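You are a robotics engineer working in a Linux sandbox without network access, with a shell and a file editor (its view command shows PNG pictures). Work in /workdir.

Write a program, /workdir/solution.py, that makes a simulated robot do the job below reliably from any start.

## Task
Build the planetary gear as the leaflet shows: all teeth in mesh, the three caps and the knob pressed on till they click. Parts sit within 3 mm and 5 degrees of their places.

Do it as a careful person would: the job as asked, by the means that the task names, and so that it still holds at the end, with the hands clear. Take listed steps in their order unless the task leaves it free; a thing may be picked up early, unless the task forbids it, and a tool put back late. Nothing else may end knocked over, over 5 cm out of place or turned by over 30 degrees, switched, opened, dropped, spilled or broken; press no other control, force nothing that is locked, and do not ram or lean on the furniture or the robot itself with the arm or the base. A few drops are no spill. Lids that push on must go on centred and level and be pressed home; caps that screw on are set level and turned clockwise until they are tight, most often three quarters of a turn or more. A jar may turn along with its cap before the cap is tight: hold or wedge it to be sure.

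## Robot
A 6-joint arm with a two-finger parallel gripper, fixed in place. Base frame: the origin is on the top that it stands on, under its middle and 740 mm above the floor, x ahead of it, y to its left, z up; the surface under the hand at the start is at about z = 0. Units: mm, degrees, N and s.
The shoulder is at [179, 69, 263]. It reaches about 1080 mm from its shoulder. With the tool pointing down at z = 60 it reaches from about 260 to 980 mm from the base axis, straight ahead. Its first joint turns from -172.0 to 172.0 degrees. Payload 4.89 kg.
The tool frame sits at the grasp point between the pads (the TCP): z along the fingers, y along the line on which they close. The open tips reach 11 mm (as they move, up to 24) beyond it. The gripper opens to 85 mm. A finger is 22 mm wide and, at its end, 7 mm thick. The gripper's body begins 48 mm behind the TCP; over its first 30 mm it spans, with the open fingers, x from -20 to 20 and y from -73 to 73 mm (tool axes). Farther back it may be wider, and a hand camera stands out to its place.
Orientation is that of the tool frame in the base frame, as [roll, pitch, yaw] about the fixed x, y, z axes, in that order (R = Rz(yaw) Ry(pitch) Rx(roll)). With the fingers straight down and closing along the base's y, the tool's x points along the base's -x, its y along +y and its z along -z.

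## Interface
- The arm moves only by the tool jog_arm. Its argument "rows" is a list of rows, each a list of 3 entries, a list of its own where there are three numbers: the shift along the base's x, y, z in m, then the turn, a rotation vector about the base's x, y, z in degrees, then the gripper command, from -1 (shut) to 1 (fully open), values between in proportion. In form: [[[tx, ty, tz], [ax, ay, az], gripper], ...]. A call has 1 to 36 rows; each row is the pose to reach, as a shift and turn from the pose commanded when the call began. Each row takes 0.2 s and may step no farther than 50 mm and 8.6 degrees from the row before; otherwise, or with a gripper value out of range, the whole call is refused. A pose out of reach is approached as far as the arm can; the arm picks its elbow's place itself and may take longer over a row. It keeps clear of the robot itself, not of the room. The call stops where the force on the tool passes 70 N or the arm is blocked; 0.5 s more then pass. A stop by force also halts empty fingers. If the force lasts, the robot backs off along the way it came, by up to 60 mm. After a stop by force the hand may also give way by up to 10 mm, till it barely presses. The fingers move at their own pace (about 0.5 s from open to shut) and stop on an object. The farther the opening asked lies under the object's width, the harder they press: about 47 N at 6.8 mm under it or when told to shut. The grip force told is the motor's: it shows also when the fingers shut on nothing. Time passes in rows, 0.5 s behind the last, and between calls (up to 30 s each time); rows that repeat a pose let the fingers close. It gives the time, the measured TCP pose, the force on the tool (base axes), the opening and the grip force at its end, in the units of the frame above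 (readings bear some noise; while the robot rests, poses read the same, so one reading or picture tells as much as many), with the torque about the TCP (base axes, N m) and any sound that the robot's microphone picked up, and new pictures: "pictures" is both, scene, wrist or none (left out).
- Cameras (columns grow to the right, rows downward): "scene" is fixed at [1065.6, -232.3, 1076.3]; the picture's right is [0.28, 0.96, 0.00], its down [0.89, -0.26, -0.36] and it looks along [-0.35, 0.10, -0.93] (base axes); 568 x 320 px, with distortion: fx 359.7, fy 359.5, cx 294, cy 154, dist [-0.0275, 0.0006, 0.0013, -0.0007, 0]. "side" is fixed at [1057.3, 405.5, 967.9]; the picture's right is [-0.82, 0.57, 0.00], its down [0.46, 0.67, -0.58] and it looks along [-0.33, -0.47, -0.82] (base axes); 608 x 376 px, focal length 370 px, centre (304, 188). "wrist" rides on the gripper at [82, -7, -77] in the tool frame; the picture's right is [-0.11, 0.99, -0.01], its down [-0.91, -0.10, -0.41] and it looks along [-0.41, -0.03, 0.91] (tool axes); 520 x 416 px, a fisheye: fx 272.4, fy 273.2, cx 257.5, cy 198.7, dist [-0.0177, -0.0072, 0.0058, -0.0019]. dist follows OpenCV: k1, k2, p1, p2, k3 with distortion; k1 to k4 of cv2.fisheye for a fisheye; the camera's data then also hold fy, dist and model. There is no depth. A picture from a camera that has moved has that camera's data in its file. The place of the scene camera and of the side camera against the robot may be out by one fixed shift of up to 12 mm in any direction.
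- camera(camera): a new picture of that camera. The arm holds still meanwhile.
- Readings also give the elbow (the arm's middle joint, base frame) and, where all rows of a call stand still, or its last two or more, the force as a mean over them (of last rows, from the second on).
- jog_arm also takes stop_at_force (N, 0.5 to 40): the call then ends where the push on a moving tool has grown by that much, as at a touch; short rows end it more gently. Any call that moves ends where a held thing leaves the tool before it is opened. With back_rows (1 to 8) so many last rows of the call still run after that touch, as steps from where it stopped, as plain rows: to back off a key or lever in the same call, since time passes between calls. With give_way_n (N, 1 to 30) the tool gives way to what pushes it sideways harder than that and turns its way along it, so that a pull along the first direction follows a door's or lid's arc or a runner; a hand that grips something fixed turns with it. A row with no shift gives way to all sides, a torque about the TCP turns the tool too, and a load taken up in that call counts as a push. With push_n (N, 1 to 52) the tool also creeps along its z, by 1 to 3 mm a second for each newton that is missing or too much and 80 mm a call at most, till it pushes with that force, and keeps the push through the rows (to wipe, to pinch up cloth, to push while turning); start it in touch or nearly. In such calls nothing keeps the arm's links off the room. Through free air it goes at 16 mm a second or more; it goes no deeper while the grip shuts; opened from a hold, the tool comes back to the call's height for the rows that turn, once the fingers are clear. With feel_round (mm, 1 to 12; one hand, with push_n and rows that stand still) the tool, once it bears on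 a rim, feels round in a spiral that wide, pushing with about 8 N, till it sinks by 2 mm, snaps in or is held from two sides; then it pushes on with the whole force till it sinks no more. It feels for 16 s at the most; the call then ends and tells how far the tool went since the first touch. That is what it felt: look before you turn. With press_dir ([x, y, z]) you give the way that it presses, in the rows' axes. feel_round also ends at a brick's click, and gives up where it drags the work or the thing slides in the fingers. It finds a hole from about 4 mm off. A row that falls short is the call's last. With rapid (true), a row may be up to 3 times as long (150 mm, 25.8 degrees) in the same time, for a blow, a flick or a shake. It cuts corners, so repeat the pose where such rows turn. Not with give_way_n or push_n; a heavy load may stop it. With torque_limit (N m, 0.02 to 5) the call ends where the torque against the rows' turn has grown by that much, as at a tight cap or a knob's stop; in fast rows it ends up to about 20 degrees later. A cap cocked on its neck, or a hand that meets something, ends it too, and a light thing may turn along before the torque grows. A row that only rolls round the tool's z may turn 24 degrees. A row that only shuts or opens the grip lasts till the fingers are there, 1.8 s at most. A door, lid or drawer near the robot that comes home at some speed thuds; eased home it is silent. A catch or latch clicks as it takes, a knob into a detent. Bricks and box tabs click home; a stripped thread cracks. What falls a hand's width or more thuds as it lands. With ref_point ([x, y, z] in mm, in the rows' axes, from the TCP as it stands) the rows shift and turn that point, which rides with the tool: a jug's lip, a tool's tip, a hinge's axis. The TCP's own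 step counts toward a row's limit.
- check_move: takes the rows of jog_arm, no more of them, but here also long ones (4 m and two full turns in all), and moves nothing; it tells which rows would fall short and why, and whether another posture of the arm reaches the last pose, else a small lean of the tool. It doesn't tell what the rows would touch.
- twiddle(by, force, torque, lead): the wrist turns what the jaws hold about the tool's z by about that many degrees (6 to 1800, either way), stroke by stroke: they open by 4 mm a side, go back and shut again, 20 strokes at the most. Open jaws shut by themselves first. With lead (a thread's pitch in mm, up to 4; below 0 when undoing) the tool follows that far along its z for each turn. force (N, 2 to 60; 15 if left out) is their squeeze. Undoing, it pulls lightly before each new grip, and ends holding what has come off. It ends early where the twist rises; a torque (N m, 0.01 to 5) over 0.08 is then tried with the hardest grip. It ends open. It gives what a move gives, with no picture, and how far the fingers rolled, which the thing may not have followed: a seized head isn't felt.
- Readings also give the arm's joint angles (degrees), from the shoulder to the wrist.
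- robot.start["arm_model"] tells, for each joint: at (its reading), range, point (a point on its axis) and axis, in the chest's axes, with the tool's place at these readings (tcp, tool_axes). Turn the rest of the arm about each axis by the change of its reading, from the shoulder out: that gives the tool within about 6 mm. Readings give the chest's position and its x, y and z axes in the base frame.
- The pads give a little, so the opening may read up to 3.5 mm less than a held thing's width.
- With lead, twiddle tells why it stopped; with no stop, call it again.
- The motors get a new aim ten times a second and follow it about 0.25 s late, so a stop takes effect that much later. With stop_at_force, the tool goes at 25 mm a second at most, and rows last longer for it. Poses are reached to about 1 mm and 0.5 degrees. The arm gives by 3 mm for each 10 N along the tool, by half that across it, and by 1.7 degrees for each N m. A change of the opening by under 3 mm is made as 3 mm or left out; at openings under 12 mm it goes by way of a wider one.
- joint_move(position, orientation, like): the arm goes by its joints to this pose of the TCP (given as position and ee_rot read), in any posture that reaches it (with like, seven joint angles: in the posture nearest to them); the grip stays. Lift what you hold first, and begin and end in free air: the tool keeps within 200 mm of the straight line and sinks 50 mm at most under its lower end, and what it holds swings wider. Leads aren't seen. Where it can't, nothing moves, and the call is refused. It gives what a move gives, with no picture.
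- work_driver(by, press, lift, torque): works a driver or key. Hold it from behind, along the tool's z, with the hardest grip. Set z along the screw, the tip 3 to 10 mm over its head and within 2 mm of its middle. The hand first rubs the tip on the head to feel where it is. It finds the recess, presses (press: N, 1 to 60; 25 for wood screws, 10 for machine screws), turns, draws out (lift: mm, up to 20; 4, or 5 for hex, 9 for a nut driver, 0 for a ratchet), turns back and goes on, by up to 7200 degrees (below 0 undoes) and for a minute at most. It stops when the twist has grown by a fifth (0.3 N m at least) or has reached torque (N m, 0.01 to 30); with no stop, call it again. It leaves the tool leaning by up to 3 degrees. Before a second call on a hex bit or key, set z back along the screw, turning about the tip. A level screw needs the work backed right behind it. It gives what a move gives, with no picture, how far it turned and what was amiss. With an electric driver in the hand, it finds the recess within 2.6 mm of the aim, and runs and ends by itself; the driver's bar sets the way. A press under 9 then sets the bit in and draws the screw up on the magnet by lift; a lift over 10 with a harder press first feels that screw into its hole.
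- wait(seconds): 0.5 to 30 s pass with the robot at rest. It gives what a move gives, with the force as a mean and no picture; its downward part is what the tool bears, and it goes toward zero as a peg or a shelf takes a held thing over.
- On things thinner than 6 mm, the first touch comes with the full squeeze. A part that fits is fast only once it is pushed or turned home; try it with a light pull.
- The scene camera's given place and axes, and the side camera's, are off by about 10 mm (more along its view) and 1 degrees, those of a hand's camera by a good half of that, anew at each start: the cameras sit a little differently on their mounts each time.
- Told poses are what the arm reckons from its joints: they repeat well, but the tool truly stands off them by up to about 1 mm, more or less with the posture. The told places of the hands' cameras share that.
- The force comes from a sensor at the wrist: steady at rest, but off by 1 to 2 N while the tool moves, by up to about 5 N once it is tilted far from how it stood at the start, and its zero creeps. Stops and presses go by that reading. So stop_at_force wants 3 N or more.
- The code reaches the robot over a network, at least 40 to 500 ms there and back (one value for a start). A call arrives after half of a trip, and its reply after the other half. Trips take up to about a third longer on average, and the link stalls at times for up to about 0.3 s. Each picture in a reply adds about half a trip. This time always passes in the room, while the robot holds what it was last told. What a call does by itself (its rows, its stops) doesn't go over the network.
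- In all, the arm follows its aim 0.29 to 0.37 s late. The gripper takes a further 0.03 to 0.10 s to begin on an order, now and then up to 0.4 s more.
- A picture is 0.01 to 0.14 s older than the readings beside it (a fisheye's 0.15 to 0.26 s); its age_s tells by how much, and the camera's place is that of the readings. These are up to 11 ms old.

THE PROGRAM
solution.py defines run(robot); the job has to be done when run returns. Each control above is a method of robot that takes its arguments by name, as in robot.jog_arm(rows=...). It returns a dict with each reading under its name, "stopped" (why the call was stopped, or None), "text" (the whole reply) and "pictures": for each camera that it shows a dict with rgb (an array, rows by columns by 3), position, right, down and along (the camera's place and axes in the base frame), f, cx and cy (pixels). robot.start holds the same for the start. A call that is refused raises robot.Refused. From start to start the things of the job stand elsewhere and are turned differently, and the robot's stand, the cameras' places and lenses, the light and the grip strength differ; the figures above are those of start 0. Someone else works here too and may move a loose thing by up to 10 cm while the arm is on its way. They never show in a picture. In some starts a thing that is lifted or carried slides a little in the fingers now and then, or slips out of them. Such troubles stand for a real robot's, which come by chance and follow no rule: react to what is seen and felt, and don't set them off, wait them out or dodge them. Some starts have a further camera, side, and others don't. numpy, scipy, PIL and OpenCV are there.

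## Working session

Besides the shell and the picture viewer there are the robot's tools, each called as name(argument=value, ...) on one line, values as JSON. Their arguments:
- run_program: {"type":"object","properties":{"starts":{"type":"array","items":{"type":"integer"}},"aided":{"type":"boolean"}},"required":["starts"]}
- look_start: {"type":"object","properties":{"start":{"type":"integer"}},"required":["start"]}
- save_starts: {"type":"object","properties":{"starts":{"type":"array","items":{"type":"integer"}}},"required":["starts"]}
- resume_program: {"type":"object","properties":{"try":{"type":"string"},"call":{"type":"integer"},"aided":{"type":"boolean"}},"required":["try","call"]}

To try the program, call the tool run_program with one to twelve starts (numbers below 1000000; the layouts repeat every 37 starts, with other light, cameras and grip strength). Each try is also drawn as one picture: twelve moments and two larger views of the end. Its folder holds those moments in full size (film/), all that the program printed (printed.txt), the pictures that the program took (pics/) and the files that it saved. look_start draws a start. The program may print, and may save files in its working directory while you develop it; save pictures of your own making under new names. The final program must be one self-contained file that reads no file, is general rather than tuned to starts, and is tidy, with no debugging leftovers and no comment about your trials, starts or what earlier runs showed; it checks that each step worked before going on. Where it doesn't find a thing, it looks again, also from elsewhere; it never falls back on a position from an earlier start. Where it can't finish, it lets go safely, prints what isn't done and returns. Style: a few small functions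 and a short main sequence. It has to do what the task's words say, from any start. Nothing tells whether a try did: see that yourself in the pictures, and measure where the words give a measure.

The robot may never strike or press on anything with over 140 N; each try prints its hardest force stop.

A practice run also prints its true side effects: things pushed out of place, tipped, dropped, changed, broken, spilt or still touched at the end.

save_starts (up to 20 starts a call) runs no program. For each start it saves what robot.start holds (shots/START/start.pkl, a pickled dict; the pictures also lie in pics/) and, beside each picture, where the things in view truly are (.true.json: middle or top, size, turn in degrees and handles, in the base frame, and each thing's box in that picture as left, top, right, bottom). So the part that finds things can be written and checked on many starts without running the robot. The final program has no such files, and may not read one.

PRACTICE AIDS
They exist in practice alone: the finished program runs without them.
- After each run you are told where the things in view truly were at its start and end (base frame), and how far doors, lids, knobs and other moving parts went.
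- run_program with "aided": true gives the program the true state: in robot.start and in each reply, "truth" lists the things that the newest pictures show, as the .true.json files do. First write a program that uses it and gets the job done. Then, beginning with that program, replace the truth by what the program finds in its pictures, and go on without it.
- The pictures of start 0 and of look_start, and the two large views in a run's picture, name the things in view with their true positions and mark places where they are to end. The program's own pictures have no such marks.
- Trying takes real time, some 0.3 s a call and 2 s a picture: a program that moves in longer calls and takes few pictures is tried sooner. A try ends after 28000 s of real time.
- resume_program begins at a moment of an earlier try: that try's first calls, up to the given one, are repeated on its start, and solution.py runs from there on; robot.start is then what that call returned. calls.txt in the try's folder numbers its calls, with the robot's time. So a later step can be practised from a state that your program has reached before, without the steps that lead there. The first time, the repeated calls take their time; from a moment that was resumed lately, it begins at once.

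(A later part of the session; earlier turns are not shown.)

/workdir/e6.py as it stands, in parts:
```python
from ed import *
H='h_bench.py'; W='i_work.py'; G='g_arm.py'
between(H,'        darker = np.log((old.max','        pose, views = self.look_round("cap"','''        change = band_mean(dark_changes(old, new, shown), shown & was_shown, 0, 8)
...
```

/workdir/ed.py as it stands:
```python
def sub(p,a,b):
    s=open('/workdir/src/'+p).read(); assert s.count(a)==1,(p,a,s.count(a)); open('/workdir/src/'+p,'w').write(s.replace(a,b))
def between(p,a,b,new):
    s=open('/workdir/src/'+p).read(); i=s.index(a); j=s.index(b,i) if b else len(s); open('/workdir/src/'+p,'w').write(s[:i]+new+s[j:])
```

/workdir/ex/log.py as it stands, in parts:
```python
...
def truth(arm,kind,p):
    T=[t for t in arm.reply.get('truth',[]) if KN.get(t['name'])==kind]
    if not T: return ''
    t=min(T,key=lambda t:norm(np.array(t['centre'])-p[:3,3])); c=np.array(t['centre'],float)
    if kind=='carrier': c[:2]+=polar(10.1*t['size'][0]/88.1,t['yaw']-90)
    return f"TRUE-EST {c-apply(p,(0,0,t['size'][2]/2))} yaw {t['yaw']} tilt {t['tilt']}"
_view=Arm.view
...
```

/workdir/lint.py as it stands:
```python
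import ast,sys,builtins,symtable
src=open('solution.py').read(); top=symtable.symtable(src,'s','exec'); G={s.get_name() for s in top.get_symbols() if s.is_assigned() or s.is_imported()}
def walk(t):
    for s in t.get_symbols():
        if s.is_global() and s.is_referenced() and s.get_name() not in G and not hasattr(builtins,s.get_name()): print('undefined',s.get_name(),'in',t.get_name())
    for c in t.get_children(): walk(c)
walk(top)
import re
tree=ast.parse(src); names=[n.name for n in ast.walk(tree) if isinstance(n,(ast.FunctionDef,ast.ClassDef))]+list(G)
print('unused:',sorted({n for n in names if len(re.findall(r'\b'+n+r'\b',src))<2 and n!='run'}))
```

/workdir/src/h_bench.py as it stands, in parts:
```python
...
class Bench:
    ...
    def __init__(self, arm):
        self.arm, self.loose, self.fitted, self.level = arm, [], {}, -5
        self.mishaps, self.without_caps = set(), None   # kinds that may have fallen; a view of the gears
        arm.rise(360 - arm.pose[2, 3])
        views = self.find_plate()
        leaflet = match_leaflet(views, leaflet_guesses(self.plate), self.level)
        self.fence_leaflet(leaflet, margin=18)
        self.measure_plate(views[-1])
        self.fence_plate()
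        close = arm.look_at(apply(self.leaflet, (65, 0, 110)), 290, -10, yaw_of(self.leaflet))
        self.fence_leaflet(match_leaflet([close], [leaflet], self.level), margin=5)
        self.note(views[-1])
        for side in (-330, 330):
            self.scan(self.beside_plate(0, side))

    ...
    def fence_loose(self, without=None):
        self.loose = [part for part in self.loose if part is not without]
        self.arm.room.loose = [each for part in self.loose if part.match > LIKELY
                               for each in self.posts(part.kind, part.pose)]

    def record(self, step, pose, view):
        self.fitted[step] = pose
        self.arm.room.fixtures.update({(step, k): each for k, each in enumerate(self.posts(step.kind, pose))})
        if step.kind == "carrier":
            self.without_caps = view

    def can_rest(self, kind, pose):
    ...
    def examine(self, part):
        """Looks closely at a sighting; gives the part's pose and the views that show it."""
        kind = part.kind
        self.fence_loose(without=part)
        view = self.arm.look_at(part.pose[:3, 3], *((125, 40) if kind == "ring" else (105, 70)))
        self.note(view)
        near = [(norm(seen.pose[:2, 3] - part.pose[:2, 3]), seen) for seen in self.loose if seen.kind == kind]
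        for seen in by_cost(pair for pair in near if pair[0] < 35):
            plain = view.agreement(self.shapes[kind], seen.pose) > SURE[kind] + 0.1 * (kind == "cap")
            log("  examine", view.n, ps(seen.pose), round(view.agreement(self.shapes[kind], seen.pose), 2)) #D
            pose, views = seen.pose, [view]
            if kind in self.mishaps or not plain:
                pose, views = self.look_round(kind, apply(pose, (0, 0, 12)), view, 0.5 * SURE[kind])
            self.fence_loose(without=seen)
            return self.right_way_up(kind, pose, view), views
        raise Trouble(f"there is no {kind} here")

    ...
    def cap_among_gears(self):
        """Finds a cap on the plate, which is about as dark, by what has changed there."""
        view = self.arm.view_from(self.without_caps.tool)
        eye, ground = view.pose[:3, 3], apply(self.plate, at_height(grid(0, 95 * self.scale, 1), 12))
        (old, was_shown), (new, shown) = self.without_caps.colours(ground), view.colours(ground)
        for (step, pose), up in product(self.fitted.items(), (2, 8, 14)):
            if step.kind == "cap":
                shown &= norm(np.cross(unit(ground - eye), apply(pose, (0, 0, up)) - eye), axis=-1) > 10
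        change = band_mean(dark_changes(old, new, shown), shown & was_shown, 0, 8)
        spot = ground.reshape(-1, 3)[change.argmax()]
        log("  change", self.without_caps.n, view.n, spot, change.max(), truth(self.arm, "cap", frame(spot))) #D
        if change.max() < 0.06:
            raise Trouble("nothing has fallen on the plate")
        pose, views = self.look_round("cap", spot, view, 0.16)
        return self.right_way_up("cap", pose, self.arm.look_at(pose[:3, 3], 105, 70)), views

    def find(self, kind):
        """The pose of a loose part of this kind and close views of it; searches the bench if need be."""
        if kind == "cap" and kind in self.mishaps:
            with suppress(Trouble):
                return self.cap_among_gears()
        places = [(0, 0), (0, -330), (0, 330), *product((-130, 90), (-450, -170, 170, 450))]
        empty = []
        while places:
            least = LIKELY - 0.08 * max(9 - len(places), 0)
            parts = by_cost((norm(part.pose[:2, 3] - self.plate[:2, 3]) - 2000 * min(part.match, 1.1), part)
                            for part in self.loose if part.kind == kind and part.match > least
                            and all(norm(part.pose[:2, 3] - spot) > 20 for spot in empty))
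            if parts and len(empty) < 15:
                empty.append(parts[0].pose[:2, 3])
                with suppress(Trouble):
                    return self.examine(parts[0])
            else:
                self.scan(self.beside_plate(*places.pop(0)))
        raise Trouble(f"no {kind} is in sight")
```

```bash
cd /workdir && awk '/HARNESS/{f=1} f' runs/022_start18/log.txt | grep -E "any way|chosen|gripped|aside|TROUBLE|still|HARN|^  change" | cut -c1-130 | sed 's/TRUE-EST//; s/  */ /g; s/: the force on the tool.*//' | sed -n '10,42p;95,150p'
```

```text
 any way 56 (656.00,248.09,16.80) yaw 74.7 tilt 83.5 0.32 [ 0.22 -1.05 0.29] yaw 42.0 tilt 86
 chosen 538 684 0 [ 11.32 530.86 30.18 -0. 0. -108.68] 1
TROUBLE the cap was hemmed in 521.8 None
 change 39 62 [644.39 256.8 21.78] 0.26636612 [ -1.39 -8.8 -11.78] yaw -121.0 tilt 90
 any way 65 (649.90,244.85,17.39) yaw -150.4 tilt 87.7 0.32 [-0.05 -0.97 0.29] yaw -121.0 tilt 90
 chosen 569 730 21 [ -0.76 423.26 -40.96 15.68 28.34 -55.12] 0
 still 0.2
 gripped 15.6 14.7 38.7
TROUBLE the cap has to be stood upright first 603.9 None
 chosen 270 274 24 [-17.79 447.79 16.1 0. 0. -47.79] 0
 aside stopped in row 10
 change 39 72 [693.63 238.44 21.78] 0.014756969 [-47.63 -51.44 -23.78] yaw -90.0 tilt 0
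 any way 76 (646.81,187.63,-1.60) yaw -4.2 tilt 2.4 0.39 [-0.48 -0.56 -0.39] yaw -90.0 tilt 0
 chosen 121 211 22 [ -5.02 477.07 -6.23 -2.23 23.9 -95.49] 0
 still 0.39
 gripped 15.3 15.7 29.0
 chosen 0 55 21 [ 17.68 434.16 0.6 22.94 -6.91 15.65] 0
 chosen 0 45 0 [ 14.83 519.71 64.82 0. -0. 14.83] 0
 change 39 81 [643.2 194.78 21.78] 0.2865542 [-18.2 92.22 24.22] yaw 170.0 tilt 0
 any way 84 (645.31,191.82,17.68) yaw 133.3 tilt 64.0 0.21 [-20.61 88. 32.81] yaw 170.0 tilt 0
 chosen 390 466 22 [-14.88 465.97 -59.56 -17.8 54.03 68.36] 0
 still 0.2
 gripped 6.5 15.7 0.2
TROUBLE the fingers did not get hold of the part 783.0 None
 change 39 91 [643.2 194.78 21.78] 0.2774471 [-18.2 92.22 24.22] yaw 170.0 tilt 0
 any way 94 (645.46,192.11,16.96) yaw 101.6 tilt 63.4 0.21 [-20.58 87.74 33.46] yaw 170.0 tilt 0
 chosen 403 483 22 [ -12.56 468.96 -40.8 -12.52 46.73 -106.96] 1
 still 0.09
 gripped 7.5 15.7 0.0
TROUBLE the fingers did not get hold of the part 857.0 None
 change 39 101 [643.2 194.78 21.78] 0.2882349 [-18.2 92.22 24.22] yaw 170.0 tilt 0
 any way 104 (644.88,191.98,17.44) yaw 24.3 tilt 63.6 0.2 [-20.06 87.86 33. ] yaw 170.0 tilt 0
 chosen 415 495 22 [-10.03 467.12 -24.83 -7.18 39.46 78.79] 2
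 change 39 193 [643.2 194.78 21.78] 0.28134528 [40.8 59.22 24.22] yaw -38.0 tilt 0
 any way 196 (645.53,191.83,17.42) yaw 78.0 tilt 62.9 0.22 [38.33 55.05 32.93] yaw -38.0 tilt 0
 chosen 406 501 22 [-12.95 546.57 -36.25 -35.52 48.04 62.1 ] 3
 still 0.22
 gripped 6.1 15.7 0.2
TROUBLE the fingers did not get hold of the part 1683.0 None
 change 39 203 [643.2 194.78 21.78] 0.2745345 [40.8 59.22 24.22] yaw -38.0 tilt 0
 any way 206 (645.54,192.11,17.18) yaw 84.0 tilt 63.2 0.21 [38.23 54.76 33.21] yaw -38.0 tilt 0
 chosen 406 503 22 [-15.71 401.07 -99.83 2.97 56.99 77.57] 4
 still 0.21
 gripped 7.1 15.7 0.1
TROUBLE the fingers did not get hold of the part 1762.9 None
 change 39 213 [643.2 194.78 21.78] 0.272924 [40.8 59.22 24.22] yaw -38.0 tilt 0
 any way 216 (646.80,181.79,1.78) yaw -12.5 tilt 36.8 0.16 [39.32 67.91 45.81] yaw -38.0 tilt 0
 any way 220 (617.39,-52.16,6.00) yaw 158.0 tilt 88.0 0.49 [-0.19 -0.64 -0.27] yaw -149.0 tilt 90
 chosen 396 433 22 [ -10.59 386.36 -43.82 16.68 -17.51 -134.87] 5
 still 0.43
 gripped 15.3 15.7 36.4
TROUBLE the cap has to be stood upright first 1857.8 None
 chosen 72 86 23 [ -34.03 490.48 -8.84 -25.15 32.19 -131.39] 5
 aside stopped in row 10
 change 39 226 [643.2 194.78 21.78] 0.27783906 [40.8 59.22 24.22] yaw -38.0 tilt 0
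 any way 229 (645.18,191.78,17.73) yaw 62.2 tilt 63.4 0.21 [38.71 55.07 32.69] yaw -38.0 tilt 0
 chosen 417 509 22 [-13.36 401.6 -78.97 7.1 49.01 -98.38] 5
 still 0.09
 gripped 6.5 15.7 0.0
TROUBLE the fingers did not get hold of the part 1947.3 None
 change 39 236 [643.2 194.78 21.78] 0.2863101 [40.8 59.22 24.22] yaw -38.0 tilt 0
 any way 239 (644.82,190.37,20.82) yaw 68.3 tilt 63.3 0.21 [39.15 56.48 29.59] yaw -38.0 tilt 0
 chosen 347 439 22 [ 18.18 561.96 6.01 -11.15 -30.19 -68.6 ] 6
 still 0.13
 gripped 6.8 15.7 0.2
TROUBLE the fingers did not get hold of the part 2027.2 None
```

```bash
cd /workdir && python3 - <<'E'
from ed import *
H='h_bench.py'
sub(H,'''        self.mishaps, self.without_caps = set(), None   # kinds that may have fallen; a view of the gears
''','''        self.mishaps = set()   # the kinds of which a part may have fallen
        self.without_caps, self.cap_places = None, []   # a view of the gears, and where caps came or went since
''')
sub(H,'''        if step.kind == "carrier":
            self.without_caps = view
''','''        self.cap_places.append(pose)
        if step.kind == "carrier":
            self.without_caps, self.cap_places = view, []
''')
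sub(H,'''            self.fence_loose(without=seen)
''','''            self.fence_loose(without=seen)
            self.cap_places.append(pose)
''')
sub(H,'''        for (step, pose), up in product(self.fitted.items(), (2, 8, 14)):
            if step.kind == "cap":
                shown &=''','''        for pose, up in product(self.cap_places, (2, 8, 14)):
            shown &=''')
sub(H,'if kind == "cap" and kind in self.mishaps:','if kind == "cap" and kind in self.mishaps and len(self.arm.misses) < 3:')
E
for s in 23 28; do awk '/HARNESS/{f=1} f' runs/022_start$s/log.txt | grep -E "any way|ends|aside|HARN|slipped" | sed 's/TRUE-EST//; s/  */ /g; s/: the force on the tool.*\]//' | cut -c1-130; echo; done
```

```text
HARNESS drop cap (539.81,-232.20,82.00) yaw -88.7 tilt 0.0
TROUBLE the part slipped out of the fingers 308.7 None
 any way 48 (535.04,-241.16,15.06) yaw 151.4 tilt 89.6 0.32 [-0.26 -0.61 -0.11] yaw -25.0 tilt 90
 ends [50, 51] [0.26 1.05 0.7 ]
 any way 57 (531.13,-240.06,15.11) yaw 129.4 tilt 90.2 0.34 [-0.07 -0.51 -0.08] yaw -51.0 tilt 90
 ends [59, 60] [1.49 0.43 0.7 ]
 aside stopped in row 10 90.25529120255547
 any way 68 (739.97,-212.71,4.36) yaw 102.8 tilt 92.2 0.42 [-0.46 0.7 -1.08] yaw -90.0 tilt 90
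 ends [69, 70] [0.7 0.21 0.7 ]
 aside stopped in row 9 8.20599398946413
 any way 78 (745.02,-218.76,11.48) yaw -4.4 tilt 175.7 0.55 [ 0.62 1.33 -0. ] yaw 58.0 tilt 0
 ends [75] [1.08 0.7 ]
 any way 87 (235.67,-142.51,10.03) yaw -6.9 tilt 177.9 0.57 [0.6 0.53 1.47] yaw 168.0 tilt 0
 ends [84] [1.11 0.7 ]
TROUBLE the part slipped out of the fingers 658.0 None
 any way 96 (205.56,-115.62,4.09) yaw 31.3 tilt 92.1 0.41 [-0.04 -0.36 -0.81] yaw 37.0 tilt 90
 ends [97, 98] [0.77 0.82 0.7 ]
 aside stopped in row 10 76.22637990584518
 any way 106 (739.17,-224.18,3.62) yaw -25.4 tilt 87.9 0.46 [ 0.01 0.74 -0.9 ] yaw 149.0 tilt 90
 ends [107, 108] [0.84 0.3 0.7 ]
 aside stopped in row 9 7.283979247891581
 any way 116 (327.01,-341.09,-3.63) yaw -10.9 tilt 3.2 0.56 [0.33 0.34 0.15] yaw 150.0 tilt 0
 ends [113] [1.09 0.7 ]
 any way 125 (910.16,-220.38,-2.70) yaw 17.6 tilt 1.7 0.57 [ 0.66 1.52 -0.8 ] yaw 151.0 tilt 0
 ends [122] [1.06 0.7 ]
HARNESS drop cap (488.03,-307.22,79.92) yaw -88.7 tilt 0.0
TROUBLE the part slipped out of the fingers 946.0 None
 any way 133 (497.45,-291.66,8.43) yaw 10.7 tilt 2.1 0.36 [-0.2 0.77 -0.92] yaw -36.0 tilt 180
 ends [134] [0.6 0.7]
 aside stopped in row 10 93.61368495881275
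 any way 142 (741.77,-219.35,3.88) yaw -4.6 tilt 90.1 0.42 [-0.32 0.87 -0.86] yaw -4.0 tilt 90
 ends [143, 144] [0.86 0.23 0.7 ]
 any way 152 (763.41,-251.87,3.68) yaw -133.8 tilt 87.5 0.44 [-0.04 0.93 -1.01] yaw -121.0 tilt 90
 ends [153, 154] [0.82 0.24 0.7 ]
 aside stopped in row 10 7.6761050288554316
 any way 162 (717.94,-217.44,-3.02) yaw -19.1 tilt 2.2 0.56 [ 0.14 0.72 -0.47] yaw -138.0 tilt 0
 ends [159] [1.08 0.7 ]

HARNESS drop cap (766.02,257.26,70.59) yaw 174.8 tilt 0.0
TROUBLE the part slipped out of the fingers 371.4 None
 any way 56 (779.26,252.11,9.54) yaw -60.0 tilt 100.8 0.25 [0.13 1. 4.86] yaw 69.0 tilt 135
 ends [58, 59] [0.35 0.95 0.7 ]
 aside stopped in row 10 89.42510056832079
 any way 67 (940.78,137.86,-7.56) yaw -4.5 tilt 1.6 0.62 [ 0.28 -0.06 0.06] yaw -27.0 tilt 0
 ends [64] [1.03 0.7 ]
 any way 76 (644.31,-19.11,7.56) yaw -8.0 tilt 179.6 0.61 [-0.36 0.08 -0.06] yaw 37.0 tilt 180
 ends [73] [0.55 0.7 ]
 aside stopped in row 10 91.61401056311416
 any way 84 (638.67,-57.96,-0.31) yaw -50.8 tilt 88.0 0.48 [-0.04 0.01 0.05] yaw 122.0 tilt 90
 ends [85, 86] [0.95 0.21 0.7 ]
 aside stopped in row 10 0.2126700138606294
 any way 94 (645.08,-57.32,6.88) yaw -12.1 tilt 178.1 0.62 [-0.2 0.55 0.61] yaw 178.0 tilt 0
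 ends [91] [1.04 0.7 ]
 any way 103 (836.63,-119.68,6.53) yaw 6.5 tilt 179.1 0.63 [ 0.27 -0.26 0.97] yaw 23.0 tilt 0
 ends [100] [1.03 0.7 ]
TROUBLE the part slipped out of the fingers 787.4 None
 any way 112 (761.90,25.49,0.31) yaw -48.4 tilt 91.6 0.46 [ 0.08 0.01 -0.1 ] yaw 0.0 tilt 90
 ends [113, 114] [0.15 0.85 0.7 ]
 aside stopped in row 10 3.6162359232864927
 any way 122 (649.00,-28.51,7.09) yaw -5.7 tilt 177.4 0.62 [-0.14 -0.19 0.41] yaw 25.0 tilt 0
 ends [119] [1.03 0.7 ]
```

```bash
cd /workdir && cat build.sh && wc -l src/* ex/* && cat src/a_*.py src/b_*.py src/c_*.py
```

```text
#!/bin/bash
# build.sh dev|final
cd /workdir
if [ "$1" = final ]; then cat src/[a-y]_*.py | grep -v ' #D$' > solution.py; else cat src/[a-y]_*.py ex/log.py $2 > solution.py; fi
mkdir -p bak; tar czf bak/src_$(date +%d%H%M%S).tgz src
python3 -c "import solution"; wc -l solution.py
python3 lint.py
  100 src/a_geometry.py
   97 src/b_shapes.py
  190 src/c_vision.py
  143 src/d_kinematics.py
   72 src/e_survey.py
  127 src/f_spot.py
  131 src/g_arm.py
  225 src/h_bench.py
  347 src/i_work.py
   41 ex/arm0.py
   35 ex/cal1.py
   16 ex/cam.py
   31 ex/drop.py
   19 ex/dropcap.py
   13 ex/e1.py
   25 ex/e2.py
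   19 ex/e3.py
   45 ex/e4.py
    8 ex/e5.py
   34 ex/e6.py
   19 ex/e7.py
   31 ex/fit.py
   30 ex/lib0.py
   40 ex/log.py
    1 ex/plates.pkl
    1 ex/x33.npy
 1840 total
"""Builds the planetary gear: ring, planets, sun, carrier, caps and knob.

Lengths are in mm and angles in degrees; poses are 4 x 4 matrices in the base frame.
"""
from collections import namedtuple
from contextlib import suppress
from functools import cache, partial
from itertools import product

import cv2
import numpy as np
from numpy.linalg import inv, norm
from scipy.optimize import minimize
from scipy.spatial.transform import Rotation


class Trouble(Exception):
    """A step did not work out."""


# ---------------------------------------------------------------- geometry

def frame(position=(0, 0, 0), turn=(0, 0, 0)):
    """The pose with this position and rotation vector."""
    pose = np.eye(4)
    pose[:3, :3] = cv2.Rodrigues(np.radians(turn))[0]
    pose[:3, 3] = position
    return pose


def spin(angle):
    return frame(turn=(0, 0, angle))


def raised(pose, height):
    return frame((0, 0, height)) @ pose


def nudged(pose, step):
    """The pose shifted by step[:3] and turned about its own origin by step[3:6]."""
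    moved = frame(turn=step[3:6]) @ pose
    moved[:3, 3] = pose[:3, 3] + step[:3]
    return moved


def step_between(start, end):
    turn = Rotation.from_matrix(end[:3, :3] @ start[:3, :3].T).as_rotvec(degrees=True)
    return np.r_[end[:3, 3] - start[:3, 3], turn]


def apply(pose, points):
    return np.asarray(points, float) @ pose[:3, :3].T + pose[:3, 3]


def polar(radius, angle):
    return np.stack([radius * np.cos(np.radians(angle)), radius * np.sin(np.radians(angle))], -1)


def bearing(vector):
    return np.degrees(np.arctan2(vector[1], vector[0]))


def yaw_of(pose):
    return bearing(pose[:, 0])


def tilt_of(pose):
    return np.degrees(np.arccos(np.clip(pose[2, 2], -1, 1)))


def wrapped(angle, period=360):
    return (angle + period / 2) % period - period / 2


def unit(vectors):
    return vectors / np.maximum(norm(vectors, axis=-1, keepdims=True), 1e-9)


def descend(cost, start, steps):
    """The nearest minimum of a cost and its values, found from first steps of these sizes."""
    simplex = start + np.vstack([np.zeros(len(steps)), np.diag(steps)])
    found = minimize(cost, start, method="Nelder-Mead", options=dict(initial_simplex=simplex, xatol=1, fatol=0.002))
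    return found.fun, found.x


def by_cost(options):
    """The things of (cost, thing) pairs, the cheapest first and the impossible ones left out."""
    return [thing for cost, thing in sorted(options, key=lambda option: option[0]) if cost < np.inf]


def grid(centre, half, cell):
    marks = np.arange(-half, half + cell / 2, cell)
    return np.stack(np.meshgrid(marks, marks), -1) + centre


def at_height(points, z):
    points = np.asarray(points, float)
    return np.concatenate([points, np.full(points.shape[:-1] + (1,), z)], -1)


# ---------------------------------------------------------------- the kit's shapes

AXLE_RADIUS = 40.5
AXLE_ANGLES = (0, 120, 240)
TEETH = {"ring": 42, "planet": 15, "sun": 12}


def disc(radius, centre=(0, 0)):
    return centre + polar(radius, np.linspace(0, 360, int(24 + 1.5 * radius), endpoint=False))


def star(count, flank):
    """An outline of equal teeth or arms; flank lists (radius, half width) from root to tip."""
    flank = np.array(flank, float)
    one = at_height(np.vstack([flank * (1, -1), flank[::-1]]), 0)
    return np.vstack([apply(spin(360 * k / count), one)[:, :2] for k in range(count)])


def along_outline(outline, spacing):
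    """Points spread along a closed outline, and its direction at each."""
    sides = np.roll(outline, -1, 0) - outline
    ends = np.cumsum(norm(sides, axis=1))
    marks = np.arange(spacing / 2, ends[-1], spacing)
    side = np.searchsorted(ends, marks)
    ways = unit(sides[side])
    return outline[side] + sides[side] - ways * (ends[side] - marks)[:, None], ways


class Shape:
    """A stack of upright prisms (outline, bottom, top) with holes that go right through.

    Its bulk is also given as lumps: boxes (turn, low corner, high corner) grown sideways by a radius.
    """
    CELL = 0.25

    def __init__(self, scale, period, prisms, holes=(), spacing=1.0, lumps=None):
        self.period, self.spacing = period, spacing
        lumps = lumps or [(0, (0, 0, a), (0, 0, b), norm(o, axis=1).max()) for o, a, b in prisms]
        self.lumps = [(spin(turn), *(np.multiply(size, scale) for size in sizes)) for turn, *sizes in lumps]
        self.prisms = [(o * scale, a * scale, b * scale) for o, a, b in [*prisms, *holes]]
        self.radius = max(norm(o, axis=1).max() for o, _, _ in self.prisms)
        self.height = max(top for _, _, top in self.prisms)
        size = 2 * int(self.radius / self.CELL) + 9
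        self.low, self.high = np.full((size, size), 1e3), np.full((size, size), -1e3)
        rims = []
        for k, (outline, bottom, top) in enumerate(self.prisms):
            inside = cv2.fillPoly(np.zeros((size, size), np.uint8), [self.cells(outline)], 1) > 0
            self.low[inside] = np.minimum(self.low[inside], bottom)
            self.high[inside] = np.maximum(self.high[inside], top) if k < len(prisms) else -1e3
            points, ways = along_outline(outline, spacing)
            rims += [np.c_[at_height(points, z), at_height(ways, 0)]
                     for z in ((bottom, top) if top - bottom > 4 else (top,))]
        self.high = cv2.erode(self.high, np.ones((3, 3)))
        self.rims = np.vstack(rims)
        self.some_rims = self.rims[::len(self.rims) // 80, :3]

    def cells(self, points):
        size = len(self.low)
        return np.clip(np.round(points[..., :2] / self.CELL) + size // 2, 0, size - 1).astype(np.int32)

    def edges(self, eye):
        """Points on the edges that show from an eye in the shape's frame, and their directions."""
        edges = [self.rims]
        for outline, bottom, top in self.prisms:
            sides, sight = np.roll(outline, -1, 0) - outline, eye[:2] - outline
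            facing = sides[:, 0] * sight[:, 1] > sides[:, 1] * sight[:, 0]
            corners = outline[(facing != np.roll(facing, 1)) & (norm(sight, axis=1) > 0.3 * abs(eye[2]))]
            edges += [np.c_[corners, np.tile((z, 0, 0, 1), (len(corners), 1))]
                      for z in np.arange(bottom + 2, top - 1.5, 1.5 * self.spacing)]
        points, ways = np.hsplit(np.vstack(edges), 2)
        rays = points[:, None] + unit(eye - points)[:, None] * np.geomspace(0.8, 90, 36)[:, None]
        column, row = np.moveaxis(self.cells(rays), -1, 0)
        hidden = ((rays[..., 2] > self.low[row, column]) & (rays[..., 2] < self.high[row, column])).any(1)
        return points[~hidden], ways[~hidden]


def kit_shapes(scale):
    """The parts with their origins under their middles; the plate's is on its top."""
    axles = [polar(AXLE_RADIUS, angle) for angle in AXLE_ANGLES]
    arm = [(7.6, 12.9), (10, 11.2), (12, 9)] + [(AXLE_RADIUS, 0) + polar(9, a) for a in range(90, 0, -20)]
    return {
        "plate": Shape(scale, 90, [(polar(95 * 2 ** 0.5, np.arange(45, 360, 90)), -10.3, -1)], spacing=3),
        "axles": Shape(scale, 120, [(disc(5, c), 0, 27) for c in axles] + [(disc(3, c), 28, 47.5) for c in axles]),
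        "ring": Shape(scale, 360 / 42, [(disc(78), 0, 14)], [(star(42, [(66.7, 2.9), (60.3, 0.9)]), 0, 12.5)],
                      spacing=1.7, lumps=[(turn, (69, -18, 0), (69, 18, 14), 9) for turn in range(0, 360, 30)]),
        "planet": Shape(scale, 24, [(star(15, [(18.6, 2.2), (22, 2.0), (25.1, 0.7)]), 0, 11.5),
                                    (disc(18.75), 11.5, 14), (disc(10), 14, 26)], [(disc(5.4), 0, 26)]),
        "sun": Shape(scale, 30, [(star(12, [(14.1, 2.0), (17.5, 2.0), (20.6, 0.7)]), 0, 11.5),
                                 (disc(14.25), 11.5, 14), (disc(7), 14, 57), (disc(4.5), 58, 67.3)]),
        "carrier": Shape(scale, 120, [(star(3, arm), 0, 10)],
                         [(disc(7.5), 0, 10)] + [(disc(3.5, c), 0, 10) for c in axles],
                         spacing=1.3, lumps=[(turn, (0, 0, 0), (AXLE_RADIUS, 0, 10), 9) for turn in AXLE_ANGLES]),
        "cap": Shape(scale, 0, [(disc(8), 0, 15)], spacing=0.6),
        "knob": Shape(scale, 0, [(disc(4.8), 0, 0), (disc(12), 0, 10), (disc(22.6), 10, 23)]),
    }


# ---------------------------------------------------------------- measuring in pictures

def tip_reach(gap):
    """How far the fingertips stand beyond the TCP; they swing on 57 mm links."""
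    return np.sqrt(57.2 ** 2 - (gap / 2 - 5.6) ** 2) - 33


def sample(image, pixels):
    pixels = pixels.astype(np.float32)
    return cv2.remap(image, pixels[..., 0], pixels[..., 1], cv2.INTER_LINEAR)


class View:
    """A picture with its camera; a wrist view also knows the tool's pose and the fingers."""

    def __init__(self, picture, tool=None, gap=None, mount_error=np.eye(4)):
        self.lens, self.tool, self.gap = picture, tool, gap
        self.told = frame(picture["position"])
        self.told[:3, :3] = Rotation.from_matrix(np.c_[picture["right"], picture["down"], picture["along"]]).as_matrix()
        self.rgb = cv2.GaussianBlur(np.asarray(picture["rgb"], np.float32), (0, 0), 0.6)
        self.slopes = [cv2.Scharr(self.rgb, -1, 1 - k, k, scale=1 / 32) for k in (0, 1)]
        self.pose = self.told
        self.clear = np.zeros(self.rgb.shape[:2], np.float32)
        self.clear[3:-3, 3:-3] = 1
        if tool is not None:
            self.remount(mount_error)
            self.mask_hand()

    def remount(self, mount_error):
        self.pose = self.tool @ mount_error @ inv(self.tool) @ self.told

    def mask_hand(self):
        """Marks the fingers, the palm and the fisheye's black corners as showing nothing."""
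        half, tip = self.gap / 2, tip_reach(self.gap)
        boxes = [((-11.5, 11.5), (half, half + 8), (tip + 0.5, tip - 20)),
                 ((-11.5, 11.5), (half, half + 16), (tip - 20, tip - 42)),
                 ((-20, 20), (half - 2, half + 32), (tip - 42, tip - 70)),
                 ((-30, 30), (0, 75), (-48, -70))]
        for (xs, ys, zs), side in product(boxes, (1, -1)):
            corners = self.pixels(apply(self.tool, np.array(list(product(xs, ys, zs))) * (1, side, 1)))
            hull = cv2.convexHull(np.round(corners).astype(np.int32))
            cv2.fillPoly(self.clear, [hull], 0)
            cv2.polylines(self.clear, [hull], True, 0, 5)
        rows, columns = np.indices(self.clear.shape)
        self.clear[np.hypot(rows - rows.mean(), columns - columns.mean()) > 0.53 * columns.max()] = 0

    def pixels(self, points):
        x, y, z = np.moveaxis(apply(inv(self.pose), points), -1, 0)
        k = self.lens.get("dist", np.zeros(5))
        if self.lens.get("model") == "fisheye":
            off = np.maximum(np.hypot(x, y), 1e-9)
            angle = np.arctan2(off, z)
            gain = angle * np.polyval([k[3], k[2], k[1], k[0], 1], np.minimum(angle, 1.4) ** 2) / off
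            u, v = x * gain, y * gain
        else:
            x, y = np.clip([x, y] / np.maximum(z, 1), -1.3, 1.3)
            r2 = x * x + y * y
            gain = np.polyval([k[4], k[1], k[0], 1], r2) + 2 * k[2] * y + 2 * k[3] * x
            u, v = x * gain + k[3] * r2, y * gain + k[2] * r2
        return np.stack([self.lens["f"] * u + self.lens["cx"],
                         self.lens.get("fy", self.lens["f"]) * v + self.lens["cy"]], -1)

    def colours(self, points):
        """The colours at a grid of points, and whether each point is in plain view."""
        pixels = self.pixels(points)
        return sample(self.rgb, pixels), sample(self.clear, pixels) > 0.99

    def light(self, pose, radius):
        """The mean brightness on a circle round the pose's z axis."""
        return self.colours(apply(pose, at_height(disc(radius), 0))[None])[0].mean() + 1

    def outline(self, shape, pose):
        """The shape's edge points in view, their pixels and the edges' normals there."""
        points, ways = shape.edges(apply(inv(pose), self.pose[:3, 3]))
        pixels = self.pixels(apply(pose, points))
        normals = unit(self.pixels(apply(pose, points + 0.1 * ways)) - pixels)[:, ::-1] * (1, -1)
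        shown = sample(self.clear, pixels[None])[0] > 0.99
        shown[0] |= not shown.any()
        return points[shown], pixels[shown], normals[shown]

    def contrast(self, pixels, normals):
        """The colour slope across each edge, for a row of pixels per edge point."""
        return norm(sum(sample(self.slopes[k], pixels) * normals[:, k, None, None] for k in (0, 1)), axis=-1)

    def edge_match(self, pixels, normals):
        """Near 1 on an edge that runs the expected way, near 0 on plain or random ground."""
        across = self.contrast(pixels, normals)
        along = self.contrast(pixels, normals[:, ::-1] * (1, -1))
        return (across - along) / (across + along + 5)

    def shifted_match(self, shape, pose, shifts):
        """The mean edge match along the shape's outline for each level shift of the pose."""
        points, pixels, normals = self.outline(shape, pose)
        some = np.unique(np.linspace(0, len(points) - 1, min(250, 10 ** 6 // len(shifts))).astype(int))
        flow = np.stack([self.pixels(apply(pose, points[some]) + way) - pixels[some] for way in np.eye(3)[:2]], 1)
        return self.edge_match(pixels[some, None] + shifts @ flow, normals[some]).sum(0) / max(len(some), 25)

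    def nearest_edges(self, shape, pose, reach):
        """Pairs the shape's edge points with the picture's edges up to reach pixels away."""
        points, pixels, normals = self.outline(shape, pose)
        steps = np.arange(-reach - 1, reach + 1.5)
        slope = self.contrast(pixels[:, None] + normals[:, None] * steps[:, None], normals)
        before, here, after = slope[:, :-2], slope[:, 1:-1], slope[:, 2:]
        merit = here * ((here >= before) & (here > after) & (here > 2.5)) * np.exp(-(steps[1:-1] / reach) ** 2)
        best = np.arange(len(points)), merit.argmax(1)
        offset = steps[1:-1][best[1]] + 0.5 * ((after - before) / np.maximum(2 * here - before - after, 1e-3))[best]
        found = pixels + normals * np.clip(offset, -reach - 1, reach + 1)[:, None]
        weight = np.maximum(self.edge_match(found[:, None], normals)[:, 0], 0) * (merit[best] > 0)
        return points, found, normals, weight

    def misfit(self, pose, pairs, scale=1):
        points, found, normals, _ = pairs
        return ((self.pixels(apply(pose, points * scale)) - found) * normals).sum(1)

    def agreement(self, shape, pose):
        """How much of the shape's outline lies on edges of the picture, from 0 to 1."""
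        pairs = self.nearest_edges(shape, pose, 2)
        return (pairs[3] * np.exp(-(self.misfit(pose, pairs) / 1.2) ** 2)).sum() / max(len(pairs[3]), 25)


def agreement(views, shape, pose):
    return np.mean([view.agreement(shape, pose) for view in views])


def search(views, shape, poses, radius, spacing=1.0):
    """The best match among these poses, each shifted over the bench by up to radius."""
    shifts = grid(0, radius, spacing).reshape(-1, 2)
    matches = ((sum(view.shifted_match(shape, pose, shifts) for view in views), pose) for pose in poses)
    return by_cost((-match.max(), frame(at_height(shifts[match.argmax()], 0)) @ pose) for match, pose in matches)[0]


def solve(misfit, weight, values, slack):
    """Robust least squares; slack tells how far from zero each value is expected to lie."""
    weight = weight * 400 / max(weight.sum(), 50)
    for _ in range(4):
        errors = misfit(values)
        slopes = np.stack([(misfit(values + 1e-3 * way) - errors) * 1e3 for way in np.eye(len(values))], 1)
        trust = weight / (1 + (errors / max(0.4, 1.5 * np.median(np.abs(errors)))) ** 2)
        stiffness = 1 / np.maximum(slack, 1e-4) ** 2
        values = values - np.linalg.solve(slopes.T * trust @ slopes + np.diag(stiffness),
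                                          slopes.T @ (trust * errors) + stiffness * values)
    return values


def refine(views, shape, pose, slack, reaches=(3, 2, 2)):
    """Moves the pose, within slack (x, y, z and three turns), onto the pictures' edges."""
    step = np.zeros(6)
    for reach in reaches:
        pairs = [view.nearest_edges(shape, nudged(pose, step), reach) for view in views]

        def misfit(values):
            return np.concatenate([v.misfit(nudged(pose, values), p) for v, p in zip(views, pairs)])
        step = solve(misfit, np.concatenate([p[3] for p in pairs]), step, np.array(slack))
    return nudged(pose, step)


def calibrate(views, plate, scale):
    """Fits the plate's pose, the kit's scale and the wrist camera's mount to several views."""
    values = np.zeros(13)
    slack = np.array([20, 20, 20, 0.02, 0.02, 10, 5, 5, 5, 0.7, 0.7, 0.7, 10])
    shape = kit_shapes(scale)["plate"]
    seen = [refine([view], shape, search([view], shape, [plate], 30, 1.5), (9, 9, 9, 1, 1, 2), (9, 6, 4, 2))
            for view in views]
    for reach in (3, 4, 2, 2):
        grown = 1 + values[12] / 100
        shape = kit_shapes(scale * grown)["plate"]
        pairs = [view.nearest_edges(shape, pose, reach) for view, pose in zip(views, seen)]

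        def misfit(trial):
            for view in views:
                view.remount(frame(trial[6:9], trial[9:12]))
            return np.concatenate([v.misfit(nudged(plate, trial), p, (1 + trial[12] / 100) / grown)
                                   for v, p in zip(views, pairs)])
        values = solve(misfit, np.concatenate([p[3] for p in pairs]), values, slack)
        misfit(values)
        seen = [nudged(plate, values)] * len(views)
    return seen[0], scale * (1 + values[12] / 100), frame(values[6:9], values[9:12])


def alike(shape, pose):
    """The poses in which the part is just the same as in this one."""
    return [pose @ spin(angle) for angle in np.arange(0, 359, shape.period or 15)]


def turns_of(shape, pose, spacing=1.3):
    """The pose turned through one period of the shape, in steps of spacing at its rim."""
    count = int(np.radians(shape.period) * shape.radius / spacing) + 1
    return [pose @ spin(shape.period * k / count) for k in range(count)]
```

```bash
cd /workdir && cat src/d_*.py src/e_*.py
```

```text
# ---------------------------------------------------------------- the arm's reach and room

SHOULDER = np.array([60.0, 0.0, 263.0])
UPPER_ARM, FOREARM, WRIST_ASIDE, WRIST_LINK, HAND = 425.0, 392.0, 134.0, 100.0, 242.0
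DOWN = frame(turn=(0, 180, 0))


def to_posture(tool):
    """Swing, the wrist's reach and rise in the arm's plane, and the hand's pitch, cant and roll."""
    x, z = tool[:3, 0], tool[:3, 2]
    wrist = tool[:3, 3] - HAND * z - SHOULDER
    swing = bearing(wrist) - np.degrees(np.arcsin(min(WRIST_ASIDE / norm(wrist[:2]), 1)))
    ahead, aside = spin(swing)[:3, :2].T
    link = unit(np.cross(z, aside))
    root = wrist - WRIST_LINK * link
    return np.array([swing, root @ ahead, root[2], bearing((link @ ahead, link[2])),
                     np.degrees(np.arcsin(z @ aside)), bearing((-link @ x, np.cross(-link, x) @ z))])


def wrist_frame(posture):
    swing, reach, rise, pitch = posture[:4]
    return frame(SHOULDER, (0, 0, swing)) @ frame((reach, WRIST_ASIDE, rise), (0, -pitch, 0))


def from_posture(posture):
    return (wrist_frame(posture) @ frame((WRIST_LINK, 0, 0), (posture[4], 0, 0)) @ DOWN
            @ frame((0, 0, HAND), (0, 0, posture[5])))


def in_reach(posture):
    swing, reach, rise, _, cant, roll = posture
    return reach > 150 and np.hypot(reach, rise) < 809 and max(abs(swing), abs(roll)) < 169 and abs(cant) < 60


@cache
def hand_balls(gap):
    """The fingers, palm, camera and flange as balls (x, y, z, radius) in the tool frame."""
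    half, tip = gap / 2, tip_reach(gap)
    side = [(x, half + 3.5, tip - 3.5, 3.5) for x in (-8, 0, 8)]
    side += [(x, half + r, tip - back, r) for x in (-6, 6) for back, r in ((13, 5), (27, 7))]
    side += [(0, half + 16, tip - 48, 16), (0, 35 + 0.22 * gap, -48, 20), (0, 22, -68, 22)]
    middle = [(84, 0, -88, 30), (55, 0, -115, 30), (-8, 0, -105, 46), (-6, 0, -145, 58), (0, 0, -195, 66)]
    return np.vstack([side, np.multiply(side, (1, -1, 1, 1)), middle])


def moved_balls(pose, balls):
    return np.c_[apply(pose, balls[:, :3]), balls[:, 3]]


def arm_balls(posture):
    """The upper arm, forearm and wrist as balls in the base frame."""
    swing, reach, rise = posture[:3]
    span = np.hypot(reach, rise)
    bend = np.arccos(np.clip((UPPER_ARM ** 2 + span ** 2 - FOREARM ** 2) / (2 * UPPER_ARM * span), -1, 1))
    x, z = polar(UPPER_ARM, bearing((reach, rise)) + np.degrees(bend))
    links = np.vstack([np.linspace((x / 3, 138, z / 3, 40), (x, 138, z, 40), 14),
                       np.linspace((x, 162, z, 59), (x, 20, z, 59), 5),
                       np.linspace((x, 7, z, 44), (reach, 7, rise, 40), 14)])
    wrist = np.array([(0, -WRIST_ASIDE, 0, 63), (0, -65, 0, 50), (0, 0, 0, 63), (WRIST_LINK, 0, 0, 70)])
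    return np.vstack([moved_balls(frame(SHOULDER, (0, 0, swing)), links), moved_balls(wrist_frame(posture), wrist)])


def block(pose, low, high, rounding=0):
    """An obstacle: the box between two corners in a frame, grown sideways by rounding."""
    middle = np.add(low, high) / 2
    return np.r_[inv(pose @ frame(middle))[:3].ravel(), high - middle, rounding]


def post(pose, radius, top):
    return block(pose, (0, 0, 0), (0, 0, top), radius)


def floor(level):
    return post(frame((0, 0, level - 600)), 3000, 600)


def distances(blocks, balls):
    """How far each ball is from each obstacle; below zero where they overlap."""
    blocks = np.array(blocks)
    local = blocks[:, :12].reshape(-1, 3, 4) @ np.c_[balls[:, :3], np.ones(len(balls))].T
    x, y, z = np.moveaxis(np.abs(local) - blocks[:, 12:15, None], 1, 0)

    def beyond(a, b):
        return np.hypot(np.maximum(a, 0), np.maximum(b, 0)) + np.minimum(np.maximum(a, b), 0)
    return beyond(beyond(x, y) - blocks[:, 15:], z) - balls[:, 3]


def sweep(start, end):
    """Tool poses from one posture to the other, in steps that fit a row."""
    count = 1
    while True:
        poses = [from_posture(posture) for posture in np.linspace(start, end, count + 1)]
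        steps = np.array([step_between(a, b) for a, b in zip(poses, poses[1:])])
        excess = max(norm(steps[:, :3], axis=1).max() / 42, norm(steps[:, 3:], axis=1).max() / 7.5)
        if excess <= 1:
            return poses[1:] if excess > 1e-3 else []
        count = int(count * excess) + 1


def lifted(tool, level):
    """The tool's posture raised to a level, and drawn in if the arm is too short for that."""
    posture = to_posture(raised(tool, max(level - tool[2, 3], 0)))
    posture[1] = min(posture[1], np.sqrt(811 ** 2 - posture[2] ** 2))
    return posture


class Room:
    """What the arm has to keep clear of: fixtures by name, and the loose parts."""

    def __init__(self):
        self.fixtures = {"bench": floor(300),
                         "stand": block(frame(), (-147, -212, 0), (147, 137, 102)),
                         "column": post(frame((*SHOULDER[:2], 0)), 80, 350),
                         "pole": post(frame((-90, -170, 0)), 36, 1500)}
        self.loose = []

    def gaps(self, tool, hand):
        balls = np.vstack([moved_balls(tool, hand), arm_balls(to_posture(tool))])
        return distances([*self.fixtures.values(), *self.loose], balls).min(1)

    def awkwardness(self, tool, hand):
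        """A cost that grows near obstacles and joint limits, and is infinite beyond them."""
        posture = to_posture(tool)
        gaps = self.gaps(tool, hand) if in_reach(posture) else np.array([-1])
        if gaps[:len(self.fixtures)].min() < 0:
            return np.inf
        limits = (abs(posture[5]) - 169) / 10, (np.hypot(*posture[1:3]) - 809) / 15, (150 - posture[1]) / 25
        return (30 * np.exp(-gaps / 3) + 6 * np.exp(-gaps / 25)).sum() + 8 * np.exp(limits).sum()

    def route(self, start, goal, hand):
        """The lowest way from start to goal that passes over everything, or None."""
        least = np.minimum(np.minimum(self.gaps(start, hand), self.gaps(goal, hand)) - 1.5, 14)
        for order, lift in product(range(3), (0, 25, 50, 80, 120, 170, 230, 300, 380)):
            up, over = (lifted(pose, min(start[2, 3], goal[2, 3]) + lift) for pose in (start, goal))
            corner = (up, np.r_[over[0], up[1:]], np.r_[up[0], over[1:]])[order]
            stops = [to_posture(start), up, corner, over, to_posture(goal)]
            path = [start] + [pose for a, b in zip(stops, stops[1:]) for pose in sweep(a, b)]
            halfway = (nudged(a, step_between(a, b) / 2) for a, b in zip(path, path[1:]))
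            if all((self.gaps(pose, hand) >= least).all() for pose in [*path, *halfway]):
                return path[1:] or [goal]
        return None


# ---------------------------------------------------------------- finding things roughly

LEAFLET_SLOPE, LEAFLET_LENGTH, LEAFLET_DEPTH = 60, 0.73, 0.47   # lengths as parts of its width
# Its print as blots: place across and up, half width and height, darkness.
LEAFLET_PRINT = [(0.36, 0.49, .10, .05, .8), (0.12, 0.46, .09, .06, .55), (-0.12, 0.46, .09, .055, .5),
                 (-0.36, 0.45, .09, .05, .4), (0.36, 0.08, .12, .07, .4), (0.12, 0.07, .12, .07, .45),
                 (-0.12, 0.17, .09, .05, .8), (-0.36, 0.16, .10, .09, .8), (0.18, 0.69, .33, .022, .5)]


def peaks(score, width):
    """Row and column of each local maximum, the highest first."""
    rows, columns = np.nonzero((score == cv2.dilate(score, np.ones((width, width)))) & (score > 0))
    return sorted(zip(rows, columns), key=lambda at: -score[at])


def plate_guesses(views):
    """Places of dark grey, plain patches of the plate's size on lighter ground, best first."""
    ground, cell = grid(SHOULDER[:2], 1100, 10), 10
    total = np.zeros(ground.shape[:2], np.float32)
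    for view in views:
        rgb, shown = view.colours(at_height(ground, 0))
        light = np.log(rgb.mean(2) + 5)
        tint = cv2.blur(np.log((rgb.max(2) + 5) / (rgb.min(2) + 5)), (11, 11))
        inner = cv2.blur(light, (11, 11))
        spread = np.sqrt(np.abs(cv2.blur(light ** 2, (11, 11)) - inner ** 2))
        around = [np.roll(cv2.blur(light, (3, 3)), np.round(polar(160 / cell, a)).astype(int), (0, 1))
                  for a in range(0, 360, 30)]
        score = np.minimum(np.sort(around, 0)[2] - inner, 0.5) - spread - np.maximum(tint - 0.3, 0)
        total += cv2.dilate(np.maximum(score, 0) * cv2.erode(shown.astype(np.float32), np.ones((11, 11))),
                            np.ones((3, 3)))
    distance = norm(ground - SHOULDER[:2], axis=-1)
    total = cv2.GaussianBlur(total * ((distance > 300) & (distance < 950)), (0, 0), 2)
    return [ground[at] for at in peaks(total, 21)[:3]]


def match_plate(view, guess):
    """How well a plate near the guess agrees with the picture, its pose and the kit's scale."""
    fits = []
    for scale in (0.92, 0.96, 1.0, 1.04, 1.08):
        shape = kit_shapes(scale)["plate"]
        pose = search([view], shape, turns_of(shape, frame((*guess, 7)), 6), 60, 2.5)
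        pose = refine([view], shape, pose, (10, 10, 15, 0, 0, 5), (5, 3, 2))
        fits.append((view.agreement(shape, pose) - abs(pose[2, 3] - 7) / 300, pose, scale))
    return max(fits, key=lambda fit: fit[0])


def leaflet_guesses(plate):
    """Leaflets all round the plate, each as x and y of its foot, the way it leans, and its width."""
    return [(*(plate[:2, 3] + polar(away, way) + polar(aside, way + 90)), way, 420)
            for way, away, aside in product(range(0, 360, 9), range(110, 330, 20), range(-150, 151, 25))]


def match_leaflet(views, guesses, level):
    """Improves the likeliest guesses until the leaflet's print fits the pictures."""
    across, up = np.meshgrid(np.linspace(-.49, .49, 40), np.linspace(.01, LEAFLET_LENGTH - .01, 30))
    ink = sum(dark / (1 + (((across - a) / w) ** 2 + ((up - u) / h) ** 2) ** 3) for a, u, w, h, dark in LEAFLET_PRINT)
    face = apply(frame(turn=(0, -LEAFLET_SLOPE, 0)), at_height(np.stack([up, across], -1), 0))

    def mismatch(leaflet, views=views):
        x, y, way, width = leaflet
        total = 0
        for view in views:
            rgb, shown = view.colours(apply(frame((x, y, level), (0, 0, way)), face * width))
            if shown.mean() > 0.2:
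                light = rgb.mean(2)[shown]
                total += np.cov(light, ink[shown])[0, 1] / (light.std() + 1) / ink[shown].std() * shown.mean()
        return total

    likeliest = sorted(guesses, key=lambda leaflet: mismatch(leaflet, views[:1]))[:8]
    return by_cost(descend(mismatch, guess, (12, 12, 4, 20)) for guess in likeliest)[0]
```

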